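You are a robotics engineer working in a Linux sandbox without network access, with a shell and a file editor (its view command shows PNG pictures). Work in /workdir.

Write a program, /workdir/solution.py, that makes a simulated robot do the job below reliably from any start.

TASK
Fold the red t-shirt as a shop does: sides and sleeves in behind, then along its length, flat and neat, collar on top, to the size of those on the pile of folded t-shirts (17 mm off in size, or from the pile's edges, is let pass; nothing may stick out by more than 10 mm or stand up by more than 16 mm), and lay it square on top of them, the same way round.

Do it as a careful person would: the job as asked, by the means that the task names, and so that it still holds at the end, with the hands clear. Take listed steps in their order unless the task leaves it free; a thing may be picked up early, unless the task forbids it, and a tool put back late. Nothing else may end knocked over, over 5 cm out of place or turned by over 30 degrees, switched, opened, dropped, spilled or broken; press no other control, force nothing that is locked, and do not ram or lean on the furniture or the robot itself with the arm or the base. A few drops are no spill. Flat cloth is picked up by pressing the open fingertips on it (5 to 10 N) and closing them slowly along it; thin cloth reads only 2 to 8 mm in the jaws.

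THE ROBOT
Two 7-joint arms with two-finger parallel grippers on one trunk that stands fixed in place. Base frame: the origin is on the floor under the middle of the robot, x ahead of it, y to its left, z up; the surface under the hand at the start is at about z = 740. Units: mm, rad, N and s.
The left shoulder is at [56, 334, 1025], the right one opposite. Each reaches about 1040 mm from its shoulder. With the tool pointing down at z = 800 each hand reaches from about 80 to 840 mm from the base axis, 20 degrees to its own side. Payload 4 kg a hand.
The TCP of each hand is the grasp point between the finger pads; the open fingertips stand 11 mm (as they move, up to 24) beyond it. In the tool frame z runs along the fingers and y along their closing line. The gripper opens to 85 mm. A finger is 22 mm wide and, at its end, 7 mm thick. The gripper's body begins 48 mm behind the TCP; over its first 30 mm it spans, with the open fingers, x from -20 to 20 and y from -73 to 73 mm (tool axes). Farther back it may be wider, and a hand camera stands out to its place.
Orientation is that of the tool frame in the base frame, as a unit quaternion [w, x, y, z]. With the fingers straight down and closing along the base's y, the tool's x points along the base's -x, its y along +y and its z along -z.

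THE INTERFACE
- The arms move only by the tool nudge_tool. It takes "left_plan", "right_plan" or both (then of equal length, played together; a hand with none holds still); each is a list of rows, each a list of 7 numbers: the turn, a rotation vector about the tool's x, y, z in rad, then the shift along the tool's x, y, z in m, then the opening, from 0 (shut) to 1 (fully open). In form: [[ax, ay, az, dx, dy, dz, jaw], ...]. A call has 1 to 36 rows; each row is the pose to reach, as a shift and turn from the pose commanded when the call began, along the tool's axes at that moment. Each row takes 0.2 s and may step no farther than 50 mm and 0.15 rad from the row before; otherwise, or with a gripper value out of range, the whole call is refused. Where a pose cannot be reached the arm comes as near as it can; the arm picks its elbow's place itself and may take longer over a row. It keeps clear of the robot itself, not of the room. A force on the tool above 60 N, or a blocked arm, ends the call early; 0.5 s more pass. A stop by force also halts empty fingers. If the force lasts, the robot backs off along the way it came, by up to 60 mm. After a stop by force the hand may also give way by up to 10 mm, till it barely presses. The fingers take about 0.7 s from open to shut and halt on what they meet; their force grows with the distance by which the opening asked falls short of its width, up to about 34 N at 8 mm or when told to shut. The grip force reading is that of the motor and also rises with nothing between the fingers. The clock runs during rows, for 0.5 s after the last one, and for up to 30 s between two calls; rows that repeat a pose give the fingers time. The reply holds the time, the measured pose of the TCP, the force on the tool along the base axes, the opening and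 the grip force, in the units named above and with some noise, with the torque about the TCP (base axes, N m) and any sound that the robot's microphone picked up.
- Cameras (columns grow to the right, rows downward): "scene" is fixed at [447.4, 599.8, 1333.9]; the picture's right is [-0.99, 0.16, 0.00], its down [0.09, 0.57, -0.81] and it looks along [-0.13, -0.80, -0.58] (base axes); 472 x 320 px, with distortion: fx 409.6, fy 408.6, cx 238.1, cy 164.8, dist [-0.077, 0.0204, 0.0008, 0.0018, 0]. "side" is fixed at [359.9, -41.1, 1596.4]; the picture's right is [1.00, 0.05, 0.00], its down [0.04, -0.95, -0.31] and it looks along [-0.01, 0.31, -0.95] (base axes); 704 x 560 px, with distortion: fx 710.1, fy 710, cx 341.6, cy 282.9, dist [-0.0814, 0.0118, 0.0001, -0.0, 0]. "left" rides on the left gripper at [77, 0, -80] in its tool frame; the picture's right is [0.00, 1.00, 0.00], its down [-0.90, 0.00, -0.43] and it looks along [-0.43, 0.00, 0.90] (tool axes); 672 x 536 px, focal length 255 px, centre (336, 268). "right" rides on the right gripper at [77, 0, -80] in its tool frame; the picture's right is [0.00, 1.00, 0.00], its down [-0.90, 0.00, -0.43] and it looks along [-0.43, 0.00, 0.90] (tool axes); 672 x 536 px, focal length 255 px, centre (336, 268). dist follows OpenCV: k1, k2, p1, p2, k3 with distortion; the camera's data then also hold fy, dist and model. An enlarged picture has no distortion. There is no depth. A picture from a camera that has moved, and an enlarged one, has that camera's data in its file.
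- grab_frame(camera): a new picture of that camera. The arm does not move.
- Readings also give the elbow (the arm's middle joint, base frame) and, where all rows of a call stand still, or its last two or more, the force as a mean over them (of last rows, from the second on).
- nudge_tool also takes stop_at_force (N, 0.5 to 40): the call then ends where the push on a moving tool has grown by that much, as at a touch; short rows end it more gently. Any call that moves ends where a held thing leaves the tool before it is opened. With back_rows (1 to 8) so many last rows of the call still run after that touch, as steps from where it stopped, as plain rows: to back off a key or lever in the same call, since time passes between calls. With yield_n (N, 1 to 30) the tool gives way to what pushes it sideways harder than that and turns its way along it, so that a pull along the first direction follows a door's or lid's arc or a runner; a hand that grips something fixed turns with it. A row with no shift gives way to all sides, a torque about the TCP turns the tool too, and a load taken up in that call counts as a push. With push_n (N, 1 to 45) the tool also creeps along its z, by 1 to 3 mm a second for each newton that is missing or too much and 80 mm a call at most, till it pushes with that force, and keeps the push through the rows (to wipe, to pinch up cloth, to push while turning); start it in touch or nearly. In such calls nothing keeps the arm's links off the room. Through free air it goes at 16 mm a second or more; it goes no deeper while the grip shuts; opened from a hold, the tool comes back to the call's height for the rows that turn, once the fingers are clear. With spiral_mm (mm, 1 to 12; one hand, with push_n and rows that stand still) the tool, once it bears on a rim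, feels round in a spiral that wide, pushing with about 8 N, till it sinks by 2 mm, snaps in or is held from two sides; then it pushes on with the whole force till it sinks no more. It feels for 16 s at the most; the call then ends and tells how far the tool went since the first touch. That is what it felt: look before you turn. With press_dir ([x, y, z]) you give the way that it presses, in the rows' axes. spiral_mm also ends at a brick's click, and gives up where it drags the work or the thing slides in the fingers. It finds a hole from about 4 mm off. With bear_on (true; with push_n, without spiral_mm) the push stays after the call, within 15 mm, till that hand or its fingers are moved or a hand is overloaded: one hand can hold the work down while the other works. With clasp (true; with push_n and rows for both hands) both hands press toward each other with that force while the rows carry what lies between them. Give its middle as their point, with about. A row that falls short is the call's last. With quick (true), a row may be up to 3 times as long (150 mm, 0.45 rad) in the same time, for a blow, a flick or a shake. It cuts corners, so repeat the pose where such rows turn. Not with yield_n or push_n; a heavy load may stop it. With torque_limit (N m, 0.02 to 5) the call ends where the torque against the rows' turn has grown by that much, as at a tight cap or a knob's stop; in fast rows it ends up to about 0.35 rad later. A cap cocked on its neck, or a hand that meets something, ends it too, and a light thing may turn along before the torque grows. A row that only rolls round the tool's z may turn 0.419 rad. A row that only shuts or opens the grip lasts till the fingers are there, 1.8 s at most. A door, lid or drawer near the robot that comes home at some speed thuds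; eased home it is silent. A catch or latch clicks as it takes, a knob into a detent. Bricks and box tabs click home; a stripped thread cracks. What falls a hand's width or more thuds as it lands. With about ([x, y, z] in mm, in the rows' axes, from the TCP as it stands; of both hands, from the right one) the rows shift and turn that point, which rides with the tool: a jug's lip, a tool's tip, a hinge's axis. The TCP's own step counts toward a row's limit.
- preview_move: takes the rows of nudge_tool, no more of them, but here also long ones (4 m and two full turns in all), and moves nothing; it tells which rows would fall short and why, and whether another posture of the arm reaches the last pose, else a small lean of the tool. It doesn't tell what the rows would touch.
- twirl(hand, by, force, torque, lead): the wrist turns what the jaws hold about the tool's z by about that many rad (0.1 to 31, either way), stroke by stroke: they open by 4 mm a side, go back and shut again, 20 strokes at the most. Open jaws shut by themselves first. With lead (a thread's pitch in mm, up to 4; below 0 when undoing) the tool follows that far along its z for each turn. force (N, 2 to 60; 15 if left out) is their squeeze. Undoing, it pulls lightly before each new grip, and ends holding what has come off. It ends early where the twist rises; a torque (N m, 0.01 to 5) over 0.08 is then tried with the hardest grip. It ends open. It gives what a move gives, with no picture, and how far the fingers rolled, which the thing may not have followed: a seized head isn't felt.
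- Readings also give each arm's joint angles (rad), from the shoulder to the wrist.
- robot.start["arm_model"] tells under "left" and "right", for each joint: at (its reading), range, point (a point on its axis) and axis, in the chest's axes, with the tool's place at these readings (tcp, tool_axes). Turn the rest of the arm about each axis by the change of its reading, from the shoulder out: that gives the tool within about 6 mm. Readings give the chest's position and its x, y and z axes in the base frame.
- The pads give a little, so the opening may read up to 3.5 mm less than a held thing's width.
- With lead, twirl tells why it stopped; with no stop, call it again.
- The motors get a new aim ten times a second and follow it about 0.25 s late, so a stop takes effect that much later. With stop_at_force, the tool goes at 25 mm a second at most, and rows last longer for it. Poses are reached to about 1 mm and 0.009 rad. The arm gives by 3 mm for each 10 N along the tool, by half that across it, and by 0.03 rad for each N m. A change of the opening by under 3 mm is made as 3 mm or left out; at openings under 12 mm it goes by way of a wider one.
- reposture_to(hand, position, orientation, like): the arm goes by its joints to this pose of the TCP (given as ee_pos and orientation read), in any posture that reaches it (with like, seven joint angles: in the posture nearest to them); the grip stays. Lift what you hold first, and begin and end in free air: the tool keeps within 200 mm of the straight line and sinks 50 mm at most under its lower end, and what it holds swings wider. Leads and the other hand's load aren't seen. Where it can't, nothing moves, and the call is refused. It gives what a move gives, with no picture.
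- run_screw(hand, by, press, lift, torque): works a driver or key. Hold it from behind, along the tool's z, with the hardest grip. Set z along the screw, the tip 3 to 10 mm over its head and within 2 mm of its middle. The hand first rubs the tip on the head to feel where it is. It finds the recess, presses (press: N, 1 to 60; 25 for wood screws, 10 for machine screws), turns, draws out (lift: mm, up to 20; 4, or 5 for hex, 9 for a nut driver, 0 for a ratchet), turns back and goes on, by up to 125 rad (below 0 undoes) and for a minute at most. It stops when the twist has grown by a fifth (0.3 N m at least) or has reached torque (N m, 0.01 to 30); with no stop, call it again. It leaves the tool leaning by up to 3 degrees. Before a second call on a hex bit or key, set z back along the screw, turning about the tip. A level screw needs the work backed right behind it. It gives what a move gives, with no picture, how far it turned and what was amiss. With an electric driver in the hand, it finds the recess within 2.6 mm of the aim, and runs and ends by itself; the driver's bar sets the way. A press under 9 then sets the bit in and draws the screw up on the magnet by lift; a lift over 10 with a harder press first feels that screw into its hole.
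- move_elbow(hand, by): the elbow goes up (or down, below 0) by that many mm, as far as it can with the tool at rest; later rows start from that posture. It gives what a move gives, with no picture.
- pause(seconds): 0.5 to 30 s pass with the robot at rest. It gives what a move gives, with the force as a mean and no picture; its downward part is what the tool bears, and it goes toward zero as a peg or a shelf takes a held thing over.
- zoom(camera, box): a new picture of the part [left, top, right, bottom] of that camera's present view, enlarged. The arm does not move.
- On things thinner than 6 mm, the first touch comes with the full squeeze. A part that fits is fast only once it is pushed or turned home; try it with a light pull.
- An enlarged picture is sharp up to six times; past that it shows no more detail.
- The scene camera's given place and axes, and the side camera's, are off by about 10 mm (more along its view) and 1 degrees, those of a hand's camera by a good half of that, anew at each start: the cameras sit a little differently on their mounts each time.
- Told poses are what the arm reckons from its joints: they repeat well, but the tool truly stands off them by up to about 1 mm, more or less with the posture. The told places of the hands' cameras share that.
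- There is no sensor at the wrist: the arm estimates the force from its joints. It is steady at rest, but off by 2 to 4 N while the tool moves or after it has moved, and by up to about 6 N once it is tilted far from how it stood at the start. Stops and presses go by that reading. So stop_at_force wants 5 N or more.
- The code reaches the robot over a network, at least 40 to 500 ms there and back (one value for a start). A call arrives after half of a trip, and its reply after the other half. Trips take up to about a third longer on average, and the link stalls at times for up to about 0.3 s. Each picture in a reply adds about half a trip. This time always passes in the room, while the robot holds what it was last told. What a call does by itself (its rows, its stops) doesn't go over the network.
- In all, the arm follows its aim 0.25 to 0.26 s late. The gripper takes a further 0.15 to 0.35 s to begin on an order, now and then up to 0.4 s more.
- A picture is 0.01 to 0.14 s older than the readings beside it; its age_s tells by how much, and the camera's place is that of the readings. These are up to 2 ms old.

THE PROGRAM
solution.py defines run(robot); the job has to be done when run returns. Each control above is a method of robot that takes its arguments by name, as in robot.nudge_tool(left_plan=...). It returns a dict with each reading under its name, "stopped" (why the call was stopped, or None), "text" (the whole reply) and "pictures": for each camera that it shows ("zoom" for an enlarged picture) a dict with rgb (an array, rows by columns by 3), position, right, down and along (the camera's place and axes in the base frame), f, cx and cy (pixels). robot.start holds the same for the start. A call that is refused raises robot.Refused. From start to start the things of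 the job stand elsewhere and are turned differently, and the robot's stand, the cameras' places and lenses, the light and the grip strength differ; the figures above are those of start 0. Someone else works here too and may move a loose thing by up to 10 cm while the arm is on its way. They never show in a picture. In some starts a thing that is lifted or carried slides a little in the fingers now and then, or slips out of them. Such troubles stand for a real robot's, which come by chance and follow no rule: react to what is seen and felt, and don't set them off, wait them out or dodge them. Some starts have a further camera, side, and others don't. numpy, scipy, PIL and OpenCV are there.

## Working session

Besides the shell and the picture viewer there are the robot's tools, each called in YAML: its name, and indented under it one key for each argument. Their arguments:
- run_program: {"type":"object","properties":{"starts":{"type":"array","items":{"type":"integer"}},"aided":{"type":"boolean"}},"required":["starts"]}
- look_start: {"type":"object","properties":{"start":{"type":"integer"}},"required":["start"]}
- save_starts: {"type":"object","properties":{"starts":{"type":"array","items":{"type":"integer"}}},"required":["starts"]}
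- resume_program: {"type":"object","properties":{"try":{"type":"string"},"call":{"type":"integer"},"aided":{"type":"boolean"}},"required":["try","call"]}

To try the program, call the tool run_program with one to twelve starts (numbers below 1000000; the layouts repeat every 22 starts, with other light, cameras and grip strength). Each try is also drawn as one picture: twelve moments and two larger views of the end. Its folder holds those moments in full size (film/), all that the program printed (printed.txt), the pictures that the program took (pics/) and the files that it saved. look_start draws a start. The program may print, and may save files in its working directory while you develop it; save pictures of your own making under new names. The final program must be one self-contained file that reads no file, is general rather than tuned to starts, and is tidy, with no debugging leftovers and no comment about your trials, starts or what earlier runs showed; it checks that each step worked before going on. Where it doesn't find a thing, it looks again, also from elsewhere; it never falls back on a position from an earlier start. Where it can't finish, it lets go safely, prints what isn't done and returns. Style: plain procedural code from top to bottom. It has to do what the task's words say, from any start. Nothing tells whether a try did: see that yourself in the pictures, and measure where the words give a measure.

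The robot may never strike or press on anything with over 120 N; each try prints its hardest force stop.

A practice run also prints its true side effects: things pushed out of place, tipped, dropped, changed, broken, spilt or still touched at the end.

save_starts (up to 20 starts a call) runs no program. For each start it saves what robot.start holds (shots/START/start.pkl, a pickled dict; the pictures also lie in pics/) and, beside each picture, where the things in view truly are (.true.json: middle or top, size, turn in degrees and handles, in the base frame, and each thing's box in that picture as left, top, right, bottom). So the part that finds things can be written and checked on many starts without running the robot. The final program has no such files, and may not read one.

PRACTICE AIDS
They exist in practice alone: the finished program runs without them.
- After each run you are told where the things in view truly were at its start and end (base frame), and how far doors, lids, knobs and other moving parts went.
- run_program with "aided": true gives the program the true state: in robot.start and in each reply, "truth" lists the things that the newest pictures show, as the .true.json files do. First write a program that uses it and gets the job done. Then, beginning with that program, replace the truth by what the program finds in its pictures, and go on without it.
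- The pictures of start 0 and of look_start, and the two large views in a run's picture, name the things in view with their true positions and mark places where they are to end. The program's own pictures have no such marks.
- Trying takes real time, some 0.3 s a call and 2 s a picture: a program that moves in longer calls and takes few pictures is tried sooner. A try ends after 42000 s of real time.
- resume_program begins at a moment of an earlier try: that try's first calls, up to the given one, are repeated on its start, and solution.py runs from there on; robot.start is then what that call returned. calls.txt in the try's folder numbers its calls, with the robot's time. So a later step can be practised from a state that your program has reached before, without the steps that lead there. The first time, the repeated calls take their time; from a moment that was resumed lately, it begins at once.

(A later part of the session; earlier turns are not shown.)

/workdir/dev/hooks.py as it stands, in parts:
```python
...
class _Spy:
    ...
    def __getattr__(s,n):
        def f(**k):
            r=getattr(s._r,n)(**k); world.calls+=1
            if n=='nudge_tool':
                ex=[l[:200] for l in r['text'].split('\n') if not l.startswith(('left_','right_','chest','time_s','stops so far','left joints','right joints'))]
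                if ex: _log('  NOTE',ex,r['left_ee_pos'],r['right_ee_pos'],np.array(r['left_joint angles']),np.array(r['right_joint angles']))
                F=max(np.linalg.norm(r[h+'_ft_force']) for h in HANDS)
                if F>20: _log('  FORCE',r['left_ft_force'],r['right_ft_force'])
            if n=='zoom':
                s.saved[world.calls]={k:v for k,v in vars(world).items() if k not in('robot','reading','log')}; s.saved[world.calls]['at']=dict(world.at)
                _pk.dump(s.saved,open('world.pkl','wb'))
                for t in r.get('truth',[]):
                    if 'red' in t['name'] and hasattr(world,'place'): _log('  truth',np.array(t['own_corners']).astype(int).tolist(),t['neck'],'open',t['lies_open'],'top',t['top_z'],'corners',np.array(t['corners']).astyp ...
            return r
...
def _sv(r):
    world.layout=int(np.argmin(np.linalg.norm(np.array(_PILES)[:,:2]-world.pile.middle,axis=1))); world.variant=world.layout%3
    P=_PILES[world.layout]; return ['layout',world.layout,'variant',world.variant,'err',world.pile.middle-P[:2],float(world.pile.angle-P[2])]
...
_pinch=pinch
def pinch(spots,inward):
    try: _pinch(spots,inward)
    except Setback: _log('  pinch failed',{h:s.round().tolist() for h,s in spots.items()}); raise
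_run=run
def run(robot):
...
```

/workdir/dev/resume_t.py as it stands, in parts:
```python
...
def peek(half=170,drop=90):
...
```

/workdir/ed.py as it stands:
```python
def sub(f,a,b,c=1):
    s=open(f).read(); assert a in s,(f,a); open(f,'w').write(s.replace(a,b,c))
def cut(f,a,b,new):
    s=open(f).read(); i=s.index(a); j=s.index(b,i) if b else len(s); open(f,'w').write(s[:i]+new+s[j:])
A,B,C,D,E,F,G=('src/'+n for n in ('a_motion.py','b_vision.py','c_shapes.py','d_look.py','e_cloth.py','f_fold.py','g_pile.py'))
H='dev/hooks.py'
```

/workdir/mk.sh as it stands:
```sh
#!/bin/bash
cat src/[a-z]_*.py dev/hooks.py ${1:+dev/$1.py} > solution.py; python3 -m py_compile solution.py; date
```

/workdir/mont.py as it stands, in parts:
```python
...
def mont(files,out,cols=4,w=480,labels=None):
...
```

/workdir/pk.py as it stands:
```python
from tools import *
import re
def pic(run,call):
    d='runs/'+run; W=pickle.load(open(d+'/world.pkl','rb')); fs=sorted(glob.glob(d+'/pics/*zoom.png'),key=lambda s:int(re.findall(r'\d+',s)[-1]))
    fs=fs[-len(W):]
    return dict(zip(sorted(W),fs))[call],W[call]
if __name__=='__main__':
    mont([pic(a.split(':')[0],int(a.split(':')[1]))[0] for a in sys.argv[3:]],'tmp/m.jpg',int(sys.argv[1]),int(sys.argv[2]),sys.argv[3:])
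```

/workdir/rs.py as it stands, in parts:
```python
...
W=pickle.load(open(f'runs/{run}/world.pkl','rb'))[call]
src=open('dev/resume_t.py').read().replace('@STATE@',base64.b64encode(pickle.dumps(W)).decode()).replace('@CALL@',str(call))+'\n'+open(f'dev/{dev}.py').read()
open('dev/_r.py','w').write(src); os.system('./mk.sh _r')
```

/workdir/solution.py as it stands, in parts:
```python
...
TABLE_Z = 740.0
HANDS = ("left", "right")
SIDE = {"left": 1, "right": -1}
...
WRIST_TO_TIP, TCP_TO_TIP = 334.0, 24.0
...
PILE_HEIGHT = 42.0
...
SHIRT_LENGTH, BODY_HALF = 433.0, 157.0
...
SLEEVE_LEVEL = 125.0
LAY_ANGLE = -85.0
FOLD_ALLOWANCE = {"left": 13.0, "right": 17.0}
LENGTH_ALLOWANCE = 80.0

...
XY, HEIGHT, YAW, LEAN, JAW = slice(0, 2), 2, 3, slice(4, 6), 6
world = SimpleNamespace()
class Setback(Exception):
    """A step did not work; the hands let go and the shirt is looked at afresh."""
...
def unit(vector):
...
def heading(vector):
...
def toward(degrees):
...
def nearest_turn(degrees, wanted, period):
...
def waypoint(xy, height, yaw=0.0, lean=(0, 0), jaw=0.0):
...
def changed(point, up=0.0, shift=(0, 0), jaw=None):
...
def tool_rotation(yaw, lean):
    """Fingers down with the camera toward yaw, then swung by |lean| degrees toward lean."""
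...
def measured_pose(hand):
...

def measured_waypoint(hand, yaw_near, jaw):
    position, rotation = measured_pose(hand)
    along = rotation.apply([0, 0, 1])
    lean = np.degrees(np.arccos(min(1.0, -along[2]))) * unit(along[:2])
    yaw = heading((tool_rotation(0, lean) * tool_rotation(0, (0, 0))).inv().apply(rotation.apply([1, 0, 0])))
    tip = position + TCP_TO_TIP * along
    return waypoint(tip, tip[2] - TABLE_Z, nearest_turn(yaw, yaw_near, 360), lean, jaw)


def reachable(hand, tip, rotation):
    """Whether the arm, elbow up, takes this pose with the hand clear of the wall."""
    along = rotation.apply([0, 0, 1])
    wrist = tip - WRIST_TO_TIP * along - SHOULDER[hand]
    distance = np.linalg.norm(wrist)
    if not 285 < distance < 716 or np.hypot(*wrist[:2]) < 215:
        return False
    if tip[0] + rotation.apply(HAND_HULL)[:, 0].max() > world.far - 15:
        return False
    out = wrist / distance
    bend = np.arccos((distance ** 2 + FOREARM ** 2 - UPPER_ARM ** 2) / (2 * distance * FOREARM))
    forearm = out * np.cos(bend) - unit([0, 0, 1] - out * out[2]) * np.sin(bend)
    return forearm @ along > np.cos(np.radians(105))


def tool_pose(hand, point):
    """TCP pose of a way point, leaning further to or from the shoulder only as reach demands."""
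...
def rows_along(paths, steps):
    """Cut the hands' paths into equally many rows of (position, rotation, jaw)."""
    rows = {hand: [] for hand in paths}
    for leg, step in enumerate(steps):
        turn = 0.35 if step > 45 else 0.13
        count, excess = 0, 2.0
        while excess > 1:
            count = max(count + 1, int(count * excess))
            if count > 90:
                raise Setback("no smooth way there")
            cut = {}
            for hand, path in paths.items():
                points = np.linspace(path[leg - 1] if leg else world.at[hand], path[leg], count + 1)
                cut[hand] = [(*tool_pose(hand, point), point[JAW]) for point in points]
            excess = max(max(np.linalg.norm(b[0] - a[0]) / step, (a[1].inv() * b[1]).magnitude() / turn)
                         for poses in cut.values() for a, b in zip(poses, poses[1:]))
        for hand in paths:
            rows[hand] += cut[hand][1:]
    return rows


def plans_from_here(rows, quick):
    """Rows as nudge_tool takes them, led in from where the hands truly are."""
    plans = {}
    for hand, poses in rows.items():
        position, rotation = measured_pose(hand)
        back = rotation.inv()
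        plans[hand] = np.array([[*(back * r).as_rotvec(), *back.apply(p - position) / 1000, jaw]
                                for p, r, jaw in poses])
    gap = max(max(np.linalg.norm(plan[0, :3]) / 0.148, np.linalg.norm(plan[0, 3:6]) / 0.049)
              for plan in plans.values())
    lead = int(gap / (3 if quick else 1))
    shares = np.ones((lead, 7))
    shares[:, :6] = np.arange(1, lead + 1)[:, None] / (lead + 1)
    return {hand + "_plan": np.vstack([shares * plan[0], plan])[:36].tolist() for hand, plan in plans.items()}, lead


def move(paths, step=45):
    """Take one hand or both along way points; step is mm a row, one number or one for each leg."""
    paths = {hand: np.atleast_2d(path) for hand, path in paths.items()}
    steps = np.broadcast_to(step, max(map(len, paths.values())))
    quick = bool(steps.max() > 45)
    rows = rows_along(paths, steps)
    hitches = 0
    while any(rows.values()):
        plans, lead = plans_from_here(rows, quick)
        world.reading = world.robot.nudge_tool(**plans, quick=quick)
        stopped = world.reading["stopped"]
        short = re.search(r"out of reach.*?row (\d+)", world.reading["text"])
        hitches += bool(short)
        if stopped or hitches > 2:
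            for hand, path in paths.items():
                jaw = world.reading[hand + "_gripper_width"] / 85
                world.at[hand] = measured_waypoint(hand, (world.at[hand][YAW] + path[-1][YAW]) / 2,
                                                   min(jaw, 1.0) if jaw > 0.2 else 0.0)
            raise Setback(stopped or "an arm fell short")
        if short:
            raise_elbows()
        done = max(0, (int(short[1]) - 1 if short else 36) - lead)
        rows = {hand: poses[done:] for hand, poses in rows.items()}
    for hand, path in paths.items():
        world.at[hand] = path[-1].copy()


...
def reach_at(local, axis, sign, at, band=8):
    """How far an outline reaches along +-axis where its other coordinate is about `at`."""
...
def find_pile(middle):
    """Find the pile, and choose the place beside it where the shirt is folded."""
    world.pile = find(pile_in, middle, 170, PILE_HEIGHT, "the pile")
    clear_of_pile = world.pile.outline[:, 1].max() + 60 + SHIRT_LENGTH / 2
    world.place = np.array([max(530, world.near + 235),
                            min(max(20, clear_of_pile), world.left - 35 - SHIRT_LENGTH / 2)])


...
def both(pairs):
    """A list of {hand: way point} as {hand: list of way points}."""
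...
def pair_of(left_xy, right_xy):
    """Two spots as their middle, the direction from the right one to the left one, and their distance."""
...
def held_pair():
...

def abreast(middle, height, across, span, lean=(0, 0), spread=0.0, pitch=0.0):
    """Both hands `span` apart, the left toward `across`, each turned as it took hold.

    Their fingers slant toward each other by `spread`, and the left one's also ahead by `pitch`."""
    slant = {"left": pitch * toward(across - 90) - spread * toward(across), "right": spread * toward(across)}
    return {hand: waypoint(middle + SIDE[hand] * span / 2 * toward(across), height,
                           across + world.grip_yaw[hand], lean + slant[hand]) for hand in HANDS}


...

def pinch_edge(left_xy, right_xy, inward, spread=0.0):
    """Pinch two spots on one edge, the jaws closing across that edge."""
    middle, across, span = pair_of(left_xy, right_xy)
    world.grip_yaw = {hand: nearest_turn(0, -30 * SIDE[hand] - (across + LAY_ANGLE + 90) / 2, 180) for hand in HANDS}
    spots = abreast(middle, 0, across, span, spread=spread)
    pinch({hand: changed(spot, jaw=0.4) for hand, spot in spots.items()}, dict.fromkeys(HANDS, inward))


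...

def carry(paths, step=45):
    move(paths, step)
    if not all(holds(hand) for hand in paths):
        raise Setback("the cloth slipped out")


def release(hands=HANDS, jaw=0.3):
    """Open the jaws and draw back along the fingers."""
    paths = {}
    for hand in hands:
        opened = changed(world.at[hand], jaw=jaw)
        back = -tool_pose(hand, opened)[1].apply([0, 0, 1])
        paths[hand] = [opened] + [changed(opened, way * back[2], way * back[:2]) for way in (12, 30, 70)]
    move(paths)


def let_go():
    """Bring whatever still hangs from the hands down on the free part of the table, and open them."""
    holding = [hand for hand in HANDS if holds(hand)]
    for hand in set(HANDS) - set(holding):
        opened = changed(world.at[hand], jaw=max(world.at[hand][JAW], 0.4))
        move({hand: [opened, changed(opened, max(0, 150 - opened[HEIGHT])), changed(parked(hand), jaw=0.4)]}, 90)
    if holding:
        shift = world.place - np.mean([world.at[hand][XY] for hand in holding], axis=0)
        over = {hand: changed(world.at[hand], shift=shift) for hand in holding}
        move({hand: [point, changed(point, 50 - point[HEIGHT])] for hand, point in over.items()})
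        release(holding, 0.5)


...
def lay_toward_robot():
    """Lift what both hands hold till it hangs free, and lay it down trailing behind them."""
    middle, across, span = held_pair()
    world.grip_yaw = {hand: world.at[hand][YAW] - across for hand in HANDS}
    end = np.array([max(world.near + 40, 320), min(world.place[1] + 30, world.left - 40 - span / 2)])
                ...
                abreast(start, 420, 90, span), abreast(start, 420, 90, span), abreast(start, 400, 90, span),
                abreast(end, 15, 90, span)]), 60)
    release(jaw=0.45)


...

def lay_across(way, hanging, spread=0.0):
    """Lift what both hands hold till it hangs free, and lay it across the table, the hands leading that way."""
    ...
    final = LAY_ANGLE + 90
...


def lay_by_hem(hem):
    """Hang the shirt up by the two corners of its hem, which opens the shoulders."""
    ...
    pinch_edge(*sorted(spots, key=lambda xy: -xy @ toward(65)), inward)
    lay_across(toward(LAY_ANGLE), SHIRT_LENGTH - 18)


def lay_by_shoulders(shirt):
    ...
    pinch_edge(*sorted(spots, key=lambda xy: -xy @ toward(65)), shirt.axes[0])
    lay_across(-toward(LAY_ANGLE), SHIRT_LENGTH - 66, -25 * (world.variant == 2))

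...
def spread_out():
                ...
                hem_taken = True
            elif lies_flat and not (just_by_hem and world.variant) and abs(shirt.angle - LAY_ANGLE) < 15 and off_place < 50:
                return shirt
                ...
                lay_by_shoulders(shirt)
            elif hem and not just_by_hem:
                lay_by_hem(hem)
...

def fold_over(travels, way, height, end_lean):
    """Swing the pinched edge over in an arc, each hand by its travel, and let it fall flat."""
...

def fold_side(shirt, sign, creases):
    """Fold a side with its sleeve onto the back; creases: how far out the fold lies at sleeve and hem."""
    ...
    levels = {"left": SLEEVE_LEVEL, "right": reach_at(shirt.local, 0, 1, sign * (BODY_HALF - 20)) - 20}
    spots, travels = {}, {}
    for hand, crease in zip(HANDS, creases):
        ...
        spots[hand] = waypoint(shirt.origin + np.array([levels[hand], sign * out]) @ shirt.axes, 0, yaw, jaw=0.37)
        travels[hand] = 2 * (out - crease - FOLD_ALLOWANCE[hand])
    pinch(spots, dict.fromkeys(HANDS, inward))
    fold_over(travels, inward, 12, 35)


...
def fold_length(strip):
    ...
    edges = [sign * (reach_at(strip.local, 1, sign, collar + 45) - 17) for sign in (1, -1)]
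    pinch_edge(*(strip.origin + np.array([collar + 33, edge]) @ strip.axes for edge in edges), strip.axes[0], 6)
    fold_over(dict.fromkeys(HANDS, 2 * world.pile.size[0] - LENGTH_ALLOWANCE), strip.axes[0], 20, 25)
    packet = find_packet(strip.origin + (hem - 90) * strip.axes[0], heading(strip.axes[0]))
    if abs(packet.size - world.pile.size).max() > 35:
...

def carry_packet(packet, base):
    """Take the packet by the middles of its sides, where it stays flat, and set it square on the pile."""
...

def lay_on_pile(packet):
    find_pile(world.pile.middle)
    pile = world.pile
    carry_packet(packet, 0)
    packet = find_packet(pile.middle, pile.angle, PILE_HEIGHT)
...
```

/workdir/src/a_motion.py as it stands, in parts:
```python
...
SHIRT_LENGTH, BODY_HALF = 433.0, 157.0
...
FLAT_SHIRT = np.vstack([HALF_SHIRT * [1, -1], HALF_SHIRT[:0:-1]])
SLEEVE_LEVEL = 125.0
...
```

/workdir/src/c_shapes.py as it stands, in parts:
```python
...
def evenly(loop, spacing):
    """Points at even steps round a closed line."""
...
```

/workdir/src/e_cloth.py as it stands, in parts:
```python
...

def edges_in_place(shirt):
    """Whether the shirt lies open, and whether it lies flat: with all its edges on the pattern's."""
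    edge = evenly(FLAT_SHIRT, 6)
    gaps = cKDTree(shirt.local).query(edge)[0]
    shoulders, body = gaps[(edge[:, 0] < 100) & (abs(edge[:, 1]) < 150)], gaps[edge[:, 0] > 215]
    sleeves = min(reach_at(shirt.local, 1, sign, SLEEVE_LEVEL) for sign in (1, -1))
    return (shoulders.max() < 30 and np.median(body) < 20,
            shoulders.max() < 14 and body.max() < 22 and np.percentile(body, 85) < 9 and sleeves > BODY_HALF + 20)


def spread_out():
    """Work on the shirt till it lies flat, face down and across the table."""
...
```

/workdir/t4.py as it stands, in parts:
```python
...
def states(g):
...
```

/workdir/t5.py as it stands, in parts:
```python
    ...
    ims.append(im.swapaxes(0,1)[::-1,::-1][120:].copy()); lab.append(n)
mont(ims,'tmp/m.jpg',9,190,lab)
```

```bash
cd /workdir && cp -r src tmp/src_029 && python3 - <<'E'
from ed import *
import re
# --- no quick moves
sub(A,"        turn = 0.35 if step > 45 else 0.13\n","")
sub(A,".magnitude() / turn)",".magnitude() / 0.13)")
sub(A,"def plans_from_here(rows, quick):","def plans_from_here(rows):")
sub(A,"""    gap = max(max(np.linalg.norm(plan[0, :3]) / 0.148, np.linalg.norm(plan[0, 3:6]) / 0.049)
              for plan in plans.values())
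    lead = int(gap / (3 if quick else 1))
""","""    lead = int(max(max(np.linalg.norm(plan[0, :3]) / 0.148, np.linalg.norm(plan[0, 3:6]) / 0.049)
                   for plan in plans.values()))
""")
sub(A,"    quick = bool(steps.max() > 45)\n","")
sub(A,"plans_from_here(rows, quick)","plans_from_here(rows)")
sub(A,"nudge_tool(**plans, quick=quick)","nudge_tool(**plans)")
sub(A,"distance < 716","distance < 710")
for f in (A,D,E,F,G,'dev/resume_t.py'):
    s=open(f).read(); s=re.sub(r"(move\(.*), (120|110|90)\)",r"\1)",s); open(f,'w').write(s)
sub(E,"abreast(end, 15, 90, span)]), 60)","abreast(end, 15, 90, span)]))")
cut(A,"def measured_waypoint","def reachable",'''def attitude(rotation, yaw_near):
    """A tool rotation as its yaw and lean."""
    along = rotation.apply([0, 0, 1])
    lean = np.degrees(np.arccos(min(1.0, -along[2]))) * unit(along[:2])
    yaw = heading((tool_rotation(0, lean) * tool_rotation(0, (0, 0))).inv().apply(rotation.apply([1, 0, 0])))
    return nearest_turn(yaw, yaw_near, 360), lean


def measured_waypoint(hand, yaw_near, jaw):
    position, rotation = measured_pose(hand)
    tip = position + rotation.apply([0, 0, TCP_TO_TIP])
    return waypoint(tip, tip[2] - TABLE_Z, *attitude(rotation, yaw_near), jaw)


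''')
sub(D,"min(max(20, clear_of_pile)","min(max(105, clear_of_pile)")
# --- cloth
cut(E,"def abreast","def pinch(",'''def abreast(middle, height, across, span, slants=((0, 0), (0, 0))):
    """Both hands `span` apart, the left toward `across`, each turned as it took hold.

    Each hand's slant is how many degrees its fingers point ahead, and toward the other hand."""
    points = {}
    for hand, (ahead, inward) in zip(HANDS, slants):
        yaw = across + world.grip_yaw[hand]
        rotation = (Rotation.from_euler("ZYX", [across, SIDE[hand] * inward, -ahead], degrees=True)
                    * tool_rotation(world.grip_yaw[hand], (0, 0)))
        points[hand] = waypoint(middle + SIDE[hand] * span / 2 * toward(across), height, *attitude(rotation, yaw))
    return points


''')
cut(E,"def pinch_edge","def carry(",'''def pinch_edge(left_xy, right_xy, inward, slants=UPRIGHT):
    """Pinch two spots on one edge, the jaws closing across that edge."""
    middle, across, span = pair_of(left_xy, right_xy)
    world.grip_yaw = {hand: nearest_turn(0, -30 * SIDE[hand] - (across + LAY_ANGLE + 90) / 2, 180) for hand in HANDS}
    spots = abreast(middle, 0, across, span, slants)
    pinch({hand: changed(spot, jaw=0.4) for hand, spot in spots.items()}, dict.fromkeys(HANDS, inward))


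def pinch_sides(left_xy, right_xy, height=0.0, slants=UPRIGHT):
    """Pinch two opposite edges, the jaws closing along the line between the hands."""
    middle, across, span = pair_of(left_xy, right_xy)
    world.grip_yaw = dict.fromkeys(HANDS, -90)
    spots = abreast(middle, height, across, span, slants)
    pinch({hand: changed(spot, jaw=0.45) for hand, spot in spots.items()},
          {hand: -SIDE[hand] * toward(across) for hand in HANDS})


''')
sub(E,"slants=((0, 0), (0, 0))","slants=UPRIGHT")
sub(A,"LAY_ANGLE = -85.0\n","LAY_ANGLE = -85.0\nUPRIGHT = ((0, 0), (0, 0))\n")
cut(E,"def release(","def let_go",'''def release(hands=HANDS, jaw=0.3, away=None):
    """Open the jaws and draw the hands away, back along their fingers unless a direction is given."""
    paths = {}
    for hand in hands:
        opened = changed(world.at[hand], jaw=jaw)
        back = -tool_pose(hand, opened)[1].apply([0, 0, 1]) if away is None else unit(away)
        paths[hand] = [opened] + [changed(opened, way * back[2], way * back[:2]) for way in (12, 30, 70)]
    move(paths)


''')
cut(E,"def lay_across","def lay_by_hem",'''def lay_across(sign, hanging):
    """Lift what both hands hold till it hangs free, and lay it across the table, to the right if sign is 1."""
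    middle, across, span = held_pair()
    way, final = sign * toward(LAY_ANGLE), LAY_ANGLE + 90
    end = world.place + (hanging - SHIRT_LENGTH / 2) * way
    start, turning = end - (hanging + 45) * way, np.array([500, 50])
    path = [abreast(middle + 40 * unit(turning - middle), 160, across, span)]
    path += [abreast(turning, hanging + 45, angle, span)
             for angle in np.linspace(across, final, 2 + int(abs(across - final) / 20))]
    path += [abreast(start, hanging + above, final, span + 6) for above in (40, 35, 30, 25, 20)]
    path += [abreast(end - 45 * way, 30, final, span + 6, [(-15 * sign, 0)] * 2),
             abreast(end, 8, final, span + 6, [(-20 * sign, 0)] * 2)]
    carry(both(path))
    release(jaw=0.35, away=[*way, 2])


''')
sub(E,"lay_across(toward(LAY_ANGLE), SHIRT_LENGTH - 18)","lay_across(1, SHIRT_LENGTH - 18)",2)
sub(E,"lay_across(-toward(LAY_ANGLE), SHIRT_LENGTH - 66, -25 * (world.variant == 2))","lay_across(-1, SHIRT_LENGTH - 66)")
sub(E,"not (just_by_hem and world.variant)","not just_by_hem")
# --- folding
cut(F,"def fold_over","def fold_side(",'''def fold_over(travels, way, height, end_leans):
    """Swing the pinched edge over in an arc, each hand by its travel, its fingers trailing at the end."""
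    paths = {}
    for hand, travel, end_lean in zip(HANDS, travels, end_leans):
        start = world.at[hand]
        paths[hand] = [waypoint(start[XY] + travel * (1 - np.cos(np.pi * share)) / 2 * way,
                                start[HEIGHT] + 0.36 * travel * np.sin(np.pi * share) + height * share,
                                start[YAW], start[LEAN] - end_lean * share * way)
                       for share in (*np.linspace(0, 1, 13)[1:], 1)]
    carry(paths)


''')
sub(F,"spots, travels = {}, {}","spots, travels = {}, []")
sub(F,"travels[hand] = 2 * (out - crease - FOLD_ALLOWANCE[hand])","travels.append(2 * (out - crease - FOLD_ALLOWANCE[hand]))")
sub(F,"    fold_over(travels, inward, 12, 35)\n","    fold_over(travels, inward, 12, (35, 35))\n    release()\n")
sub(F,"strip.axes[0], 6)","strip.axes[0], [(0, 6)] * 2)")
sub(F,"    fold_over(dict.fromkeys(HANDS, 2 * world.pile.size[0] - LENGTH_ALLOWANCE), strip.axes[0], 20, 25)\n",
"    fold_over([2 * world.pile.size[0] - LENGTH_ALLOWANCE] * 2, strip.axes[0], 20, (0, 25))\n    release(away=[*strip.axes[0], (0.55, 1.0)[world.variant]])\n")
sub(A,'{"left": 13.0, "right": 17.0}','{"left": 17.0, "right": 17.0}')
# --- pile
cut(G,"def carry_packet","def lay_on_pile",'''def carrying_slants(end, across, span):
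    """The least slant of the left hand with which it reaches its side of the pile."""
    slants = [(ahead, inward) for ahead in range(22, 47, 3) for inward in range(8, 75, 3)]
    for slant in sorted(slants, key=lambda slant: slant[0] + 1.5 * slant[1]):
        point = abreast(end, PILE_HEIGHT + 50, across, span, (slant, slant))["left"]
        if reachable("left", np.array([*point[XY], TABLE_Z + point[HEIGHT]]), tool_rotation(point[YAW], point[LEAN])):
            return slant
    raise Setback("the pile lies out of the left hand's reach")


def carry_packet(packet):
    """Take the packet by the middles of its sides, where it stays flat, and set it square on the pile."""
    pile = world.pile
    edges = np.array([sign * (reach_at(packet.local, 1, sign, 0, 12) - 12) for sign in (1, -1)])
    middle, across, span = pair_of(*(packet.middle + np.outer(edges, packet.axes[1])))
    end, final, _ = pair_of(*(pile.middle + np.outer(edges, pile.axes[1])))
    last = np.array([carrying_slants(end, final, span), (0, 16)])
    first = np.array([(last[0, 0], 8), (0, 16)])
    world.log("slants", last[0])
    pinch_sides(*(packet.middle + np.outer(edges, packet.axes[1])), -1, first)
    path = [abreast(middle + (end - middle) * share, PILE_HEIGHT + 85, across + (final - across) * share, span,
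                    first + (last - first) * share ** 2) for share in np.linspace(0, 1, 10)]
    carry(both(path), 30)
    world.peek()
    carry(abreast(end, PILE_HEIGHT + 7, final, span, last), 12)
    release(jaw=0.35)


''')
sub(G,"carry_packet(packet, 0)","carry_packet(packet)")
sub(H,"if not l.startswith(","if not l.strip().startswith(")
sub(H,"world.variant=world.layout%3","world.variant=world.layout%2")
sub(H,"_run=run",'''def _peek(half=190,drop=60):
    c=world.robot.start['pictures']['scene']; p=(np.array(world.reading['left_ee_pos'])+world.reading['right_ee_pos'])/2-[0,0,drop]-c['position']
    d=p@c['along']; u=np.array([p@c['right'],p@c['down']])*c['f']/d+[c['cx'],c['cy']]; r=half*c['f']/d
    try: world.robot.zoom(camera='scene',box=np.clip(np.r_[u-r,u+r],0,list(c['rgb'].shape[1::-1])*2).astype(int).tolist())
    except Exception as e: print('peek',e)
world.peek=_peek
_run=run''')
sub(H,"('robot','reading','log')","('robot','reading','log','peek')")
E
grep -n "stops so far" runs/029_start14/solution.py dev/hooks.py | cut -c1-200; grep -n ", 120)\|, 110)" src/*.py; ./mk.sh; grep truth runs/029_start12/printed.txt | tail -1; grep truth runs/029_start21/printed.txt | tail -1;  grep find_packet runs/029_start21/printed.txt | tail -1; cat t4.py
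python3 - <<'E'
import glob,numpy as np
S={}; exec(''.join(open(f).read() for f in sorted(glob.glob('src/[a-g]_*.py'))),S); w=S['world']; w.grip_yaw=dict(left=-90,right=-90)
np.set_printoptions(precision=1,suppress=True)
for sl in [((20,0),(20,0)),((0,20),(0,20)),((28,50),(0,16))]: print(sl,S['abreast'](np.array([500,0]),0,90,160,sl))
E
```

```text
dev/hooks.py:15:                ex=[l[:200] for l in r['text'].split('\n') if not l.strip().startswith(('left_','right_','chest','time_s','stops so far','left joints','right joints'))]
src/d_look.py:77:        for offset, height, yaw, tilt in (((0, 0), 330, 0, 10), ((-20, 120), 350, -75, 15),
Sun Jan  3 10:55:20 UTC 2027
[75 219s r2087]   truth [[569, -190, 753], [485, -194, 748], [502, -111, 749], [517, -108, 763]] [548.0, -196.0, 743.0] open 0.3 top 777.0 corners [[432, -5], [452, -200], [622, -196], [611, 9]]
[65 166s r1556]   truth [[603, -190, 750], [537, -186, 750], [550, -118, 748], [623, -91, 749]] [573.0, -202.0, 744.0] open 0.3 top 778.0 corners [[453, -14], [484, -211], [667, -182], [639, 4]]
[65 166s r1556]   find_packet [560.9, -109.5] -82.9 [230.7, 201.6] w [193, 197, 201]
from tools import *
import re
from pk import pic
S={}; exec(''.join(open(f).read() for f in sorted(glob.glob('src/[a-z]_*.py'))),S); world=S['world']
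def states(g):
    for d in sorted(glob.glob('runs/'+g),key=lambda s:int(re.findall(r'\d+',s)[-1])):
        for c in re.findall(r'^\[(\d+) .*edges_in_place',open(d+'/printed.txt').read(),re.M):
            f,w=pic(d[5:],int(c)); vars(world).update(w)
            yield d.split('start')[-1]+':'+c,S['flat_pose'](S['red_shirt'](load(f),world.place+(20,0),340,3))
if __name__=='__main__':
  for n,s in states(sys.argv[1]):
    if s.area<108000: continue
    edge=S['evenly'](S['FLAT_SHIRT'],6); gaps=S['cKDTree'](s.local).query(edge)[0]
    sh=gaps[(edge[:,0]<100)&(abs(edge[:,1])<150)]; b=gaps[edge[:,0]>215]
    h=S['hem_corners'](s)
    print(n,int(s.area/1000),'ang %d sh max %.0f p80 %.0f body max %.0f p85 %.0f'%(s.angle,sh.max(),np.percentile(sh,80),b.max(),np.percentile(b,85)),'len %d'%np.ptp(s.local[:,0]),h and int(np.linalg.norm(h[0].tip-h[1].tip)))
((20, 0), (20, 0)) {'left': array([500.,  80.,   0.,  -0.,  20.,  -0.,   0.]), 'right': array([500., -80.,   0.,  -0.,  20.,  -0.,   0.])}
((0, 20), (0, 20)) {'left': array([500.,  80.,   0.,  -0.,  -0., -20.,   0.]), 'right': array([500., -80.,   0.,  -0.,   0.,  20.,   0.])}
((28, 50), (0, 16)) {'left': array([500. ,  80. ,   0. ,  13.3,  31.6, -45.5,   0. ]), 'right': array([500., -80.,   0.,   0.,   0.,  16.,   0.])}
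```

```bash
cd /workdir && python3 -c "
import json,glob
f=sorted(glob.glob('shots/3/pics/*side*.true.json'))+sorted(glob.glob('shots/3/pics/*scene*.true.json'))
print(open(f[0]).read()[:1800].replace('\n','').replace('  ',''))"; cat > t6.py <<'E'
from t4 import *
ims=[];lab=[]
for n,s in states(sys.argv[1]):
    if s.area<108000: continue
    edge=S['evenly'](S['FLAT_SHIRT'],6); gaps=S['cKDTree'](s.local).query(edge)[0]
    sh=gaps[(edge[:,0]<100)&(abs(edge[:,1])<150)]; b=gaps[(edge[:,0]>215)&(edge[:,0]<340)]
    o=S['edges_in_place'](s)
    if not o[1] and b.max()<60:
        t='%s %d a%d sh%.0f side%.0f/%.0f %s'%(n,s.area/1000,s.angle,sh.max(),np.median(b),b.max(),o[0]); lab.append(t)
        im=s.image.copy(); cv2.polylines(im,[(s.origin+S['FLAT_SHIRT']@s.axes-s.corner).astype(np.int32)],True,(0,255,0),2)
        ims.append(im.swapaxes(0,1)[::-1,::-1,::-1].copy())
mont(ims,'tmp/m.jpg',6,260,lab); print(len(ims))
E
python3 t6.py '029*'
```

```text
{"time_s": 0.0, "things": [{"name": "red t-shirt", "centre": [553.0, 156.0, 762.0], "corners": [[444.0, 223.0, 755.0], [474.0, 76.0, 742.0], [636.0, 101.0, 750.0], [546.0, 275.0, 753.0]], "top_z": 810.0, "own_corners": [[501.0, 147.0, 745.0], [520.0, 157.0, 742.0], [593.0, 101.0, 741.0], [464.0, 231.0, 741.0]], "lies_open": 0.23, "neck": [599.0, 203.0, 742.0], "box": [352, 295, 477, 422]}, {"name": "folded teal t-shirt", "centre": [441.0, -292.0, 771.0], "size": [189.0, 229.0, 21.0], "yaw": -108.0, "tilt": 0, "foot_top_z": [761.0, 782.0]}, {"name": "folded yellow t-shirt", "centre": [451.0, -291.0, 750.0], "size": [189.0, 229.0, 21.0], "yaw": -110.0, "tilt": 0, "foot_top_z": [738.0, 762.0]}]}
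27
```

View /workdir/tmp/m.jpg

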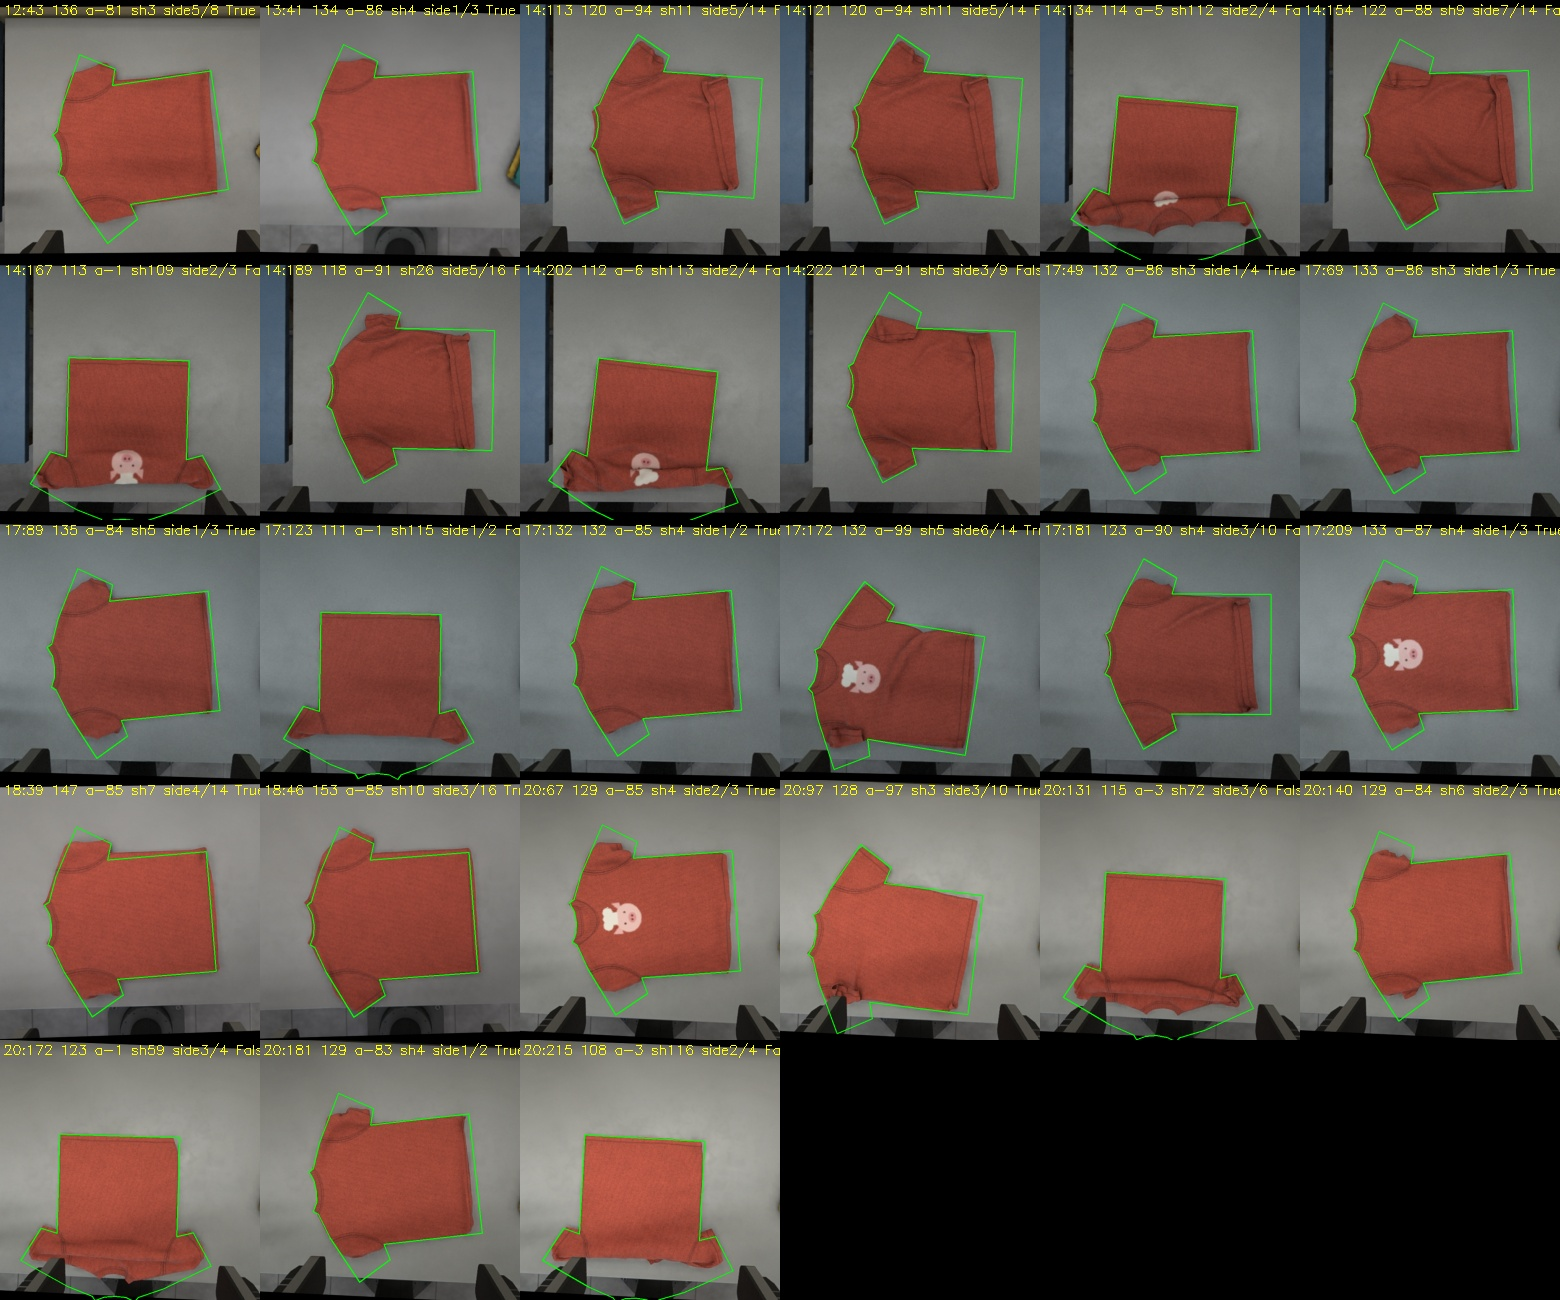

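```bash
cd /workdir && python3 - <<'E'
from ed import *
cut(E,"def edges_in_place","def spread_out",'''def edges_in_place(shirt):
    """Whether the shirt lies open, and whether it lies flat: with all its edges on the pattern's."""
    edge = evenly(FLAT_SHIRT, 6)
    gaps, level = cKDTree(shirt.local).query(edge)[0], edge[:, 0]
    shoulders, body = gaps[(level < 100) & (abs(edge[:, 1]) < 150)], gaps[level > 215]
    sleeves = min(reach_at(shirt.local, 1, sign, SLEEVE_LEVEL) for sign in (1, -1))
    return (shoulders.max() < 30 and np.median(gaps[(level > 215) & (level < 340)]) < 20,
            shoulders.max() < 14 and body.max() < 22 and np.percentile(body, 85) < 13 and sleeves > BODY_HALF + 30)


''')
E
./mk.sh
```

```text
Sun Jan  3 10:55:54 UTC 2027
```

run_program:
  starts: [23,26,28,31,33,40,41,38,264,25,29,34]
  aided: true

```text
start 23: the program ran to its end; ended at 288 s after 99 calls; force stops 0; side effects: none; picture: runs/030_start23/film.png
truly, at the start (base frame, mm): red t-shirt middle [601.0, -105.0, 762.0], its own corners (two of the hem, then the upper outer ends) [[549.0, -112.0, 745.0], [567.0, -103.0, 742.0], [639.0, -161.0, 741.0], [515.0, -28.0, 741.0]], the middle of its top edge [648.0, -60.0, 742.0], 23% lying open; folded teal t-shirt middle [638.0, -524.0, 771.0], turned -69.0 degrees; folded yellow t-shirt middle [646.0, -516.0, 750.0], turned -71.0 degrees
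truly, at the end (base frame, mm): red t-shirt middle [633.0, -527.0, 790.0], its own corners (two of the hem, then the upper outer ends) [[697.0, -442.0, 793.0], [736.0, -563.0, 785.0], [660.0, -619.0, 789.0], [621.0, -415.0, 741.0]], the middle of its top edge [715.0, -498.0, 783.0], 29% lying open; folded teal t-shirt middle [638.0, -524.0, 771.0], turned -69.0 degrees; folded yellow t-shirt middle [646.0, -516.0, 750.0], turned -71.0 degrees

start 26: the program ran to its end; ended at 293 s after 94 calls; force stops 0; side effects: none; picture: runs/030_start26/film.png
truly, at the start (base frame, mm): red t-shirt middle [546.0, -129.0, 762.0], its own corners (two of the hem, then the upper outer ends) [[499.0, -152.0, 745.0], [514.0, -137.0, 742.0], [600.0, -171.0, 741.0], [440.0, -82.0, 741.0]], the middle of its top edge [577.0, -71.0, 742.0], 22% lying open; folded teal t-shirt middle [576.0, -537.0, 771.0], turned -62.0 degrees; folded yellow t-shirt middle [583.0, -532.0, 750.0], turned -65.0 degrees
truly, at the end (base frame, mm): red t-shirt middle [568.0, -544.0, 794.0], its own corners (two of the hem, then the upper outer ends) [[598.0, -460.0, 787.0], [650.0, -539.0, 788.0], [598.0, -523.0, 792.0], [593.0, -555.0, 796.0]], the middle of its top edge [656.0, -494.0, 783.0], 27% lying open; folded teal t-shirt middle [576.0, -537.0, 771.0], turned -62.0 degrees; folded yellow t-shirt middle [583.0, -532.0, 750.0], turned -65.0 degrees

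start 28: the program ran to its end; ended at 329 s after 104 calls; force stops 0; side effects: none; picture: runs/030_start28/film.png
truly, at the start (base frame, mm): red t-shirt middle [564.0, -197.0, 762.0], its own corners (two of the hem, then the upper outer ends) [[512.0, -196.0, 745.0], [532.0, -190.0, 742.0], [593.0, -259.0, 741.0], [491.0, -108.0, 741.0]], the middle of its top edge [618.0, -160.0, 742.0], 23% lying open; folded teal t-shirt middle [529.0, -536.0, 771.0], turned -76.0 degrees; folded yellow t-shirt middle [539.0, -524.0, 750.0], turned -79.0 degrees
truly, at the end (base frame, mm): red t-shirt middle [522.0, -540.0, 794.0], its own corners (two of the hem, then the upper outer ends) [[586.0, -472.0, 791.0], [624.0, -559.0, 791.0], [518.0, -599.0, 795.0], [558.0, -562.0, 797.0]], the middle of its top edge [630.0, -526.0, 783.0], 27% lying open; folded teal t-shirt middle [529.0, -536.0, 771.0], turned -76.0 degrees; folded yellow t-shirt middle [539.0, -524.0, 750.0], turned -79.0 degrees

start 31: the program ran to its end; ended at 607 s after 171 calls; force stops 0; side effects: none; picture: runs/030_start31/film.png
truly, at the start (base frame, mm): red t-shirt middle [454.0, -148.0, 762.0], its own corners (two of the hem, then the upper outer ends) [[404.0, -133.0, 745.0], [425.0, -133.0, 742.0], [465.0, -215.0, 741.0], [408.0, -42.0, 741.0]], the middle of its top edge [516.0, -127.0, 742.0], 23% lying open; folded teal t-shirt middle [580.0, -483.0, 771.0], turned -110.0 degrees; folded yellow t-shirt middle [589.0, -480.0, 750.0], turned -112.0 degrees
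truly, at the end (base frame, mm): red t-shirt middle [568.0, -476.0, 794.0], its own corners (two of the hem, then the upper outer ends) [[674.0, -466.0, 788.0], [594.0, -517.0, 783.0], [541.0, -508.0, 791.0], [587.0, -521.0, 809.0]], the middle of its top edge [663.0, -523.0, 783.0], 26% lying open; folded teal t-shirt middle [580.0, -483.0, 771.0], turned -110.0 degrees; folded yellow t-shirt middle [589.0, -480.0, 750.0], turned -112.0 degrees

start 33: the program ran to its end; ended at 161 s after 52 calls; force stops 0; side effects: none; picture: runs/030_start33/film.png
truly, at the start (base frame, mm): red t-shirt middle [625.0, -94.0, 762.0], its own corners (two of the hem, then the upper outer ends) [[574.0, -109.0, 745.0], [592.0, -97.0, 742.0], [670.0, -145.0, 741.0], [529.0, -29.0, 741.0]], the middle of its top edge [666.0, -44.0, 742.0], 23% lying open; folded teal t-shirt middle [676.0, -420.0, 771.0], turned -68.0 degrees; folded yellow t-shirt middle [684.0, -412.0, 750.0], turned -71.0 degrees
truly, at the end (base frame, mm): red t-shirt middle [567.0, 109.0, 745.0], its own corners (two of the hem, then the upper outer ends) [[671.0, -105.0, 751.0], [464.0, -125.0, 752.0], [371.0, 188.0, 741.0], [561.0, 204.0, 768.0]], the middle of its top edge [571.0, 308.0, 742.0], 79% lying open

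start 40: the program ran to its end; ended at 603 s after 177 calls; force stops 0; side effects: none; picture: runs/030_start40/film.png
truly, at the start (base frame, mm): red t-shirt middle [658.0, -118.0, 762.0], its own corners (two of the hem, then the upper outer ends) [[606.0, -125.0, 745.0], [625.0, -116.0, 742.0], [696.0, -174.0, 741.0], [571.0, -41.0, 741.0]], the middle of its top edge [705.0, -73.0, 742.0], 23% lying open; folded teal t-shirt middle [636.0, -457.0, 771.0], turned -79.0 degrees; folded yellow t-shirt middle [647.0, -445.0, 750.0], turned -82.0 degrees
truly, at the end (base frame, mm): red t-shirt middle [584.0, 117.0, 744.0], its own corners (two of the hem, then the upper outer ends) [[771.0, -91.0, 751.0], [461.0, -123.0, 742.0], [341.0, 194.0, 738.0], [728.0, 272.0, 752.0]], the middle of its top edge [565.0, 310.0, 742.0], 95% lying open

start 41: the program ran to its end; ended at 630 s after 200 calls; force stops 0; side effects: none; picture: runs/030_start41/film.png
truly, at the start (base frame, mm): red t-shirt middle [549.0, -81.0, 762.0], its own corners (two of the hem, then the upper outer ends) [[498.0, -94.0, 745.0], [516.0, -83.0, 742.0], [593.0, -132.0, 741.0], [454.0, -14.0, 741.0]], the middle of its top edge [590.0, -30.0, 742.0], 23% lying open; folded teal t-shirt middle [566.0, -488.0, 771.0], turned -83.0 degrees; folded yellow t-shirt middle [578.0, -478.0, 750.0], turned -85.0 degrees
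truly, at the end (base frame, mm): red t-shirt middle [561.0, -485.0, 791.0], its own corners (two of the hem, then the upper outer ends) [[634.0, -395.0, 783.0], [644.0, -574.0, 792.0], [575.0, -580.0, 791.0], [564.0, -382.0, 772.0]], the middle of its top edge [659.0, -482.0, 783.0], 32% lying open; folded teal t-shirt middle [566.0, -488.0, 771.0], turned -83.0 degrees; folded yellow t-shirt middle [578.0, -478.0, 750.0], turned -85.0 degrees

start 38: the program ran to its end; ended at 279 s after 90 calls; force stops 0; side effects: none; picture: runs/030_start38/film.png
truly, at the start (base frame, mm): red t-shirt middle [627.0, -117.0, 762.0], its own corners (two of the hem, then the upper outer ends) [[577.0, -129.0, 745.0], [594.0, -118.0, 742.0], [671.0, -169.0, 741.0], [534.0, -49.0, 741.0]], the middle of its top edge [670.0, -67.0, 742.0], 23% lying open; folded teal t-shirt middle [664.0, -405.0, 771.0], turned -92.0 degrees; folded yellow t-shirt middle [674.0, -403.0, 750.0], turned -94.0 degrees
truly, at the end (base frame, mm): red t-shirt middle [656.0, -405.0, 793.0], its own corners (two of the hem, then the upper outer ends) [[742.0, -363.0, 791.0], [752.0, -438.0, 790.0], [644.0, -456.0, 790.0], [671.0, -417.0, 789.0]], the middle of its top edge [765.0, -407.0, 783.0], 28% lying open; folded teal t-shirt middle [664.0, -405.0, 771.0], turned -92.0 degrees; folded yellow t-shirt middle [674.0, -403.0, 750.0], turned -94.0 degrees

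start 264: the program ran to its end; ended at 612 s after 169 calls; force stops 0; side effects: none; picture: runs/030_start264/film.png
truly, at the start (base frame, mm): red t-shirt middle [438.0, 69.0, 762.0], its own corners (two of the hem, then the upper outer ends) [[389.0, 51.0, 745.0], [405.0, 64.0, 742.0], [487.0, 21.0, 741.0], [338.0, 127.0, 741.0]], the middle of its top edge [475.0, 123.0, 742.0], 23% lying open; folded teal t-shirt middle [531.0, -301.0, 771.0], turned -65.0 degrees; folded yellow t-shirt middle [538.0, -295.0, 750.0], turned -68.0 degrees
truly, at the end (base frame, mm): red t-shirt middle [527.0, 102.0, 744.0], its own corners (two of the hem, then the upper outer ends) [[705.0, -95.0, 742.0], [389.0, -134.0, 743.0], [341.0, 186.0, 748.0], [667.0, 215.0, 741.0]], the middle of its top edge [511.0, 298.0, 742.0], 93% lying open; folded teal t-shirt middle [531.0, -301.0, 771.0], turned -65.0 degrees; folded yellow t-shirt middle [538.0, -295.0, 750.0], turned -68.0 degrees

start 25: the program ran to its end; ended at 255 s after 89 calls; force stops 0; side effects: none; picture: runs/030_start25/film.png
truly, at the start (base frame, mm): red t-shirt middle [553.0, 156.0, 762.0], its own corners (two of the hem, then the upper outer ends) [[501.0, 147.0, 745.0], [520.0, 157.0, 742.0], [593.0, 101.0, 741.0], [465.0, 231.0, 741.0]], the middle of its top edge [599.0, 202.0, 742.0], 23% lying open; folded teal t-shirt middle [441.0, -292.0, 771.0], turned -108.0 degrees; folded yellow t-shirt middle [451.0, -291.0, 750.0], turned -110.0 degrees
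truly, at the end (base frame, mm): red t-shirt middle [433.0, -288.0, 792.0], its own corners (two of the hem, then the upper outer ends) [[520.0, -268.0, 792.0], [504.0, -356.0, 795.0], [420.0, -330.0, 789.0], [499.0, -245.0, 790.0]], the middle of its top edge [533.0, -342.0, 783.0], 30% lying open; folded teal t-shirt middle [441.0, -292.0, 771.0], turned -108.0 degrees; folded yellow t-shirt middle [451.0, -291.0, 750.0], turned -110.0 degrees

start 29: the program ran to its end; ended at 260 s after 87 calls; force stops 0; side effects: none; picture: runs/030_start29/film.png
truly, at the start (base frame, mm): red t-shirt middle [580.0, 66.0, 762.0], its own corners (two of the hem, then the upper outer ends) [[528.0, 61.0, 745.0], [547.0, 69.0, 742.0], [615.0, 8.0, 741.0], [498.0, 147.0, 741.0]], the middle of its top edge [630.0, 109.0, 742.0], 23% lying open; folded teal t-shirt middle [638.0, -275.0, 771.0], turned -114.0 degrees; folded yellow t-shirt middle [647.0, -270.0, 750.0], turned -117.0 degrees
truly, at the end (base frame, mm): red t-shirt middle [627.0, -273.0, 795.0], its own corners (two of the hem, then the upper outer ends) [[679.0, -195.0, 783.0], [665.0, -341.0, 783.0], [606.0, -328.0, 795.0], [653.0, -287.0, 797.0]], the middle of its top edge [728.0, -316.0, 783.0], 27% lying open; folded teal t-shirt middle [638.0, -275.0, 771.0], turned -114.0 degrees; folded yellow t-shirt middle [647.0, -270.0, 750.0], turned -117.0 degrees

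start 34: the program ran to its end; ended at 268 s after 91 calls; force stops 0; side effects: none; picture: runs/030_start34/film.png
truly, at the start (base frame, mm): red t-shirt middle [518.0, -172.0, 762.0], its own corners (two of the hem, then the upper outer ends) [[467.0, -166.0, 745.0], [487.0, -162.0, 742.0], [540.0, -237.0, 741.0], [456.0, -75.0, 741.0]], the middle of its top edge [576.0, -141.0, 742.0], 23% lying open; folded teal t-shirt middle [465.0, -430.0, 771.0], turned -58.0 degrees; folded yellow t-shirt middle [470.0, -425.0, 750.0], turned -60.0 degrees
truly, at the end (base frame, mm): red t-shirt middle [458.0, -431.0, 793.0], its own corners (two of the hem, then the upper outer ends) [[501.0, -351.0, 783.0], [572.0, -427.0, 788.0], [494.0, -451.0, 788.0], [494.0, -437.0, 799.0]], the middle of its top edge [544.0, -374.0, 783.0], 28% lying open; folded teal t-shirt middle [465.0, -430.0, 771.0], turned -58.0 degrees; folded yellow t-shirt middle [470.0, -425.0, 750.0], turned -60.0 degrees
```

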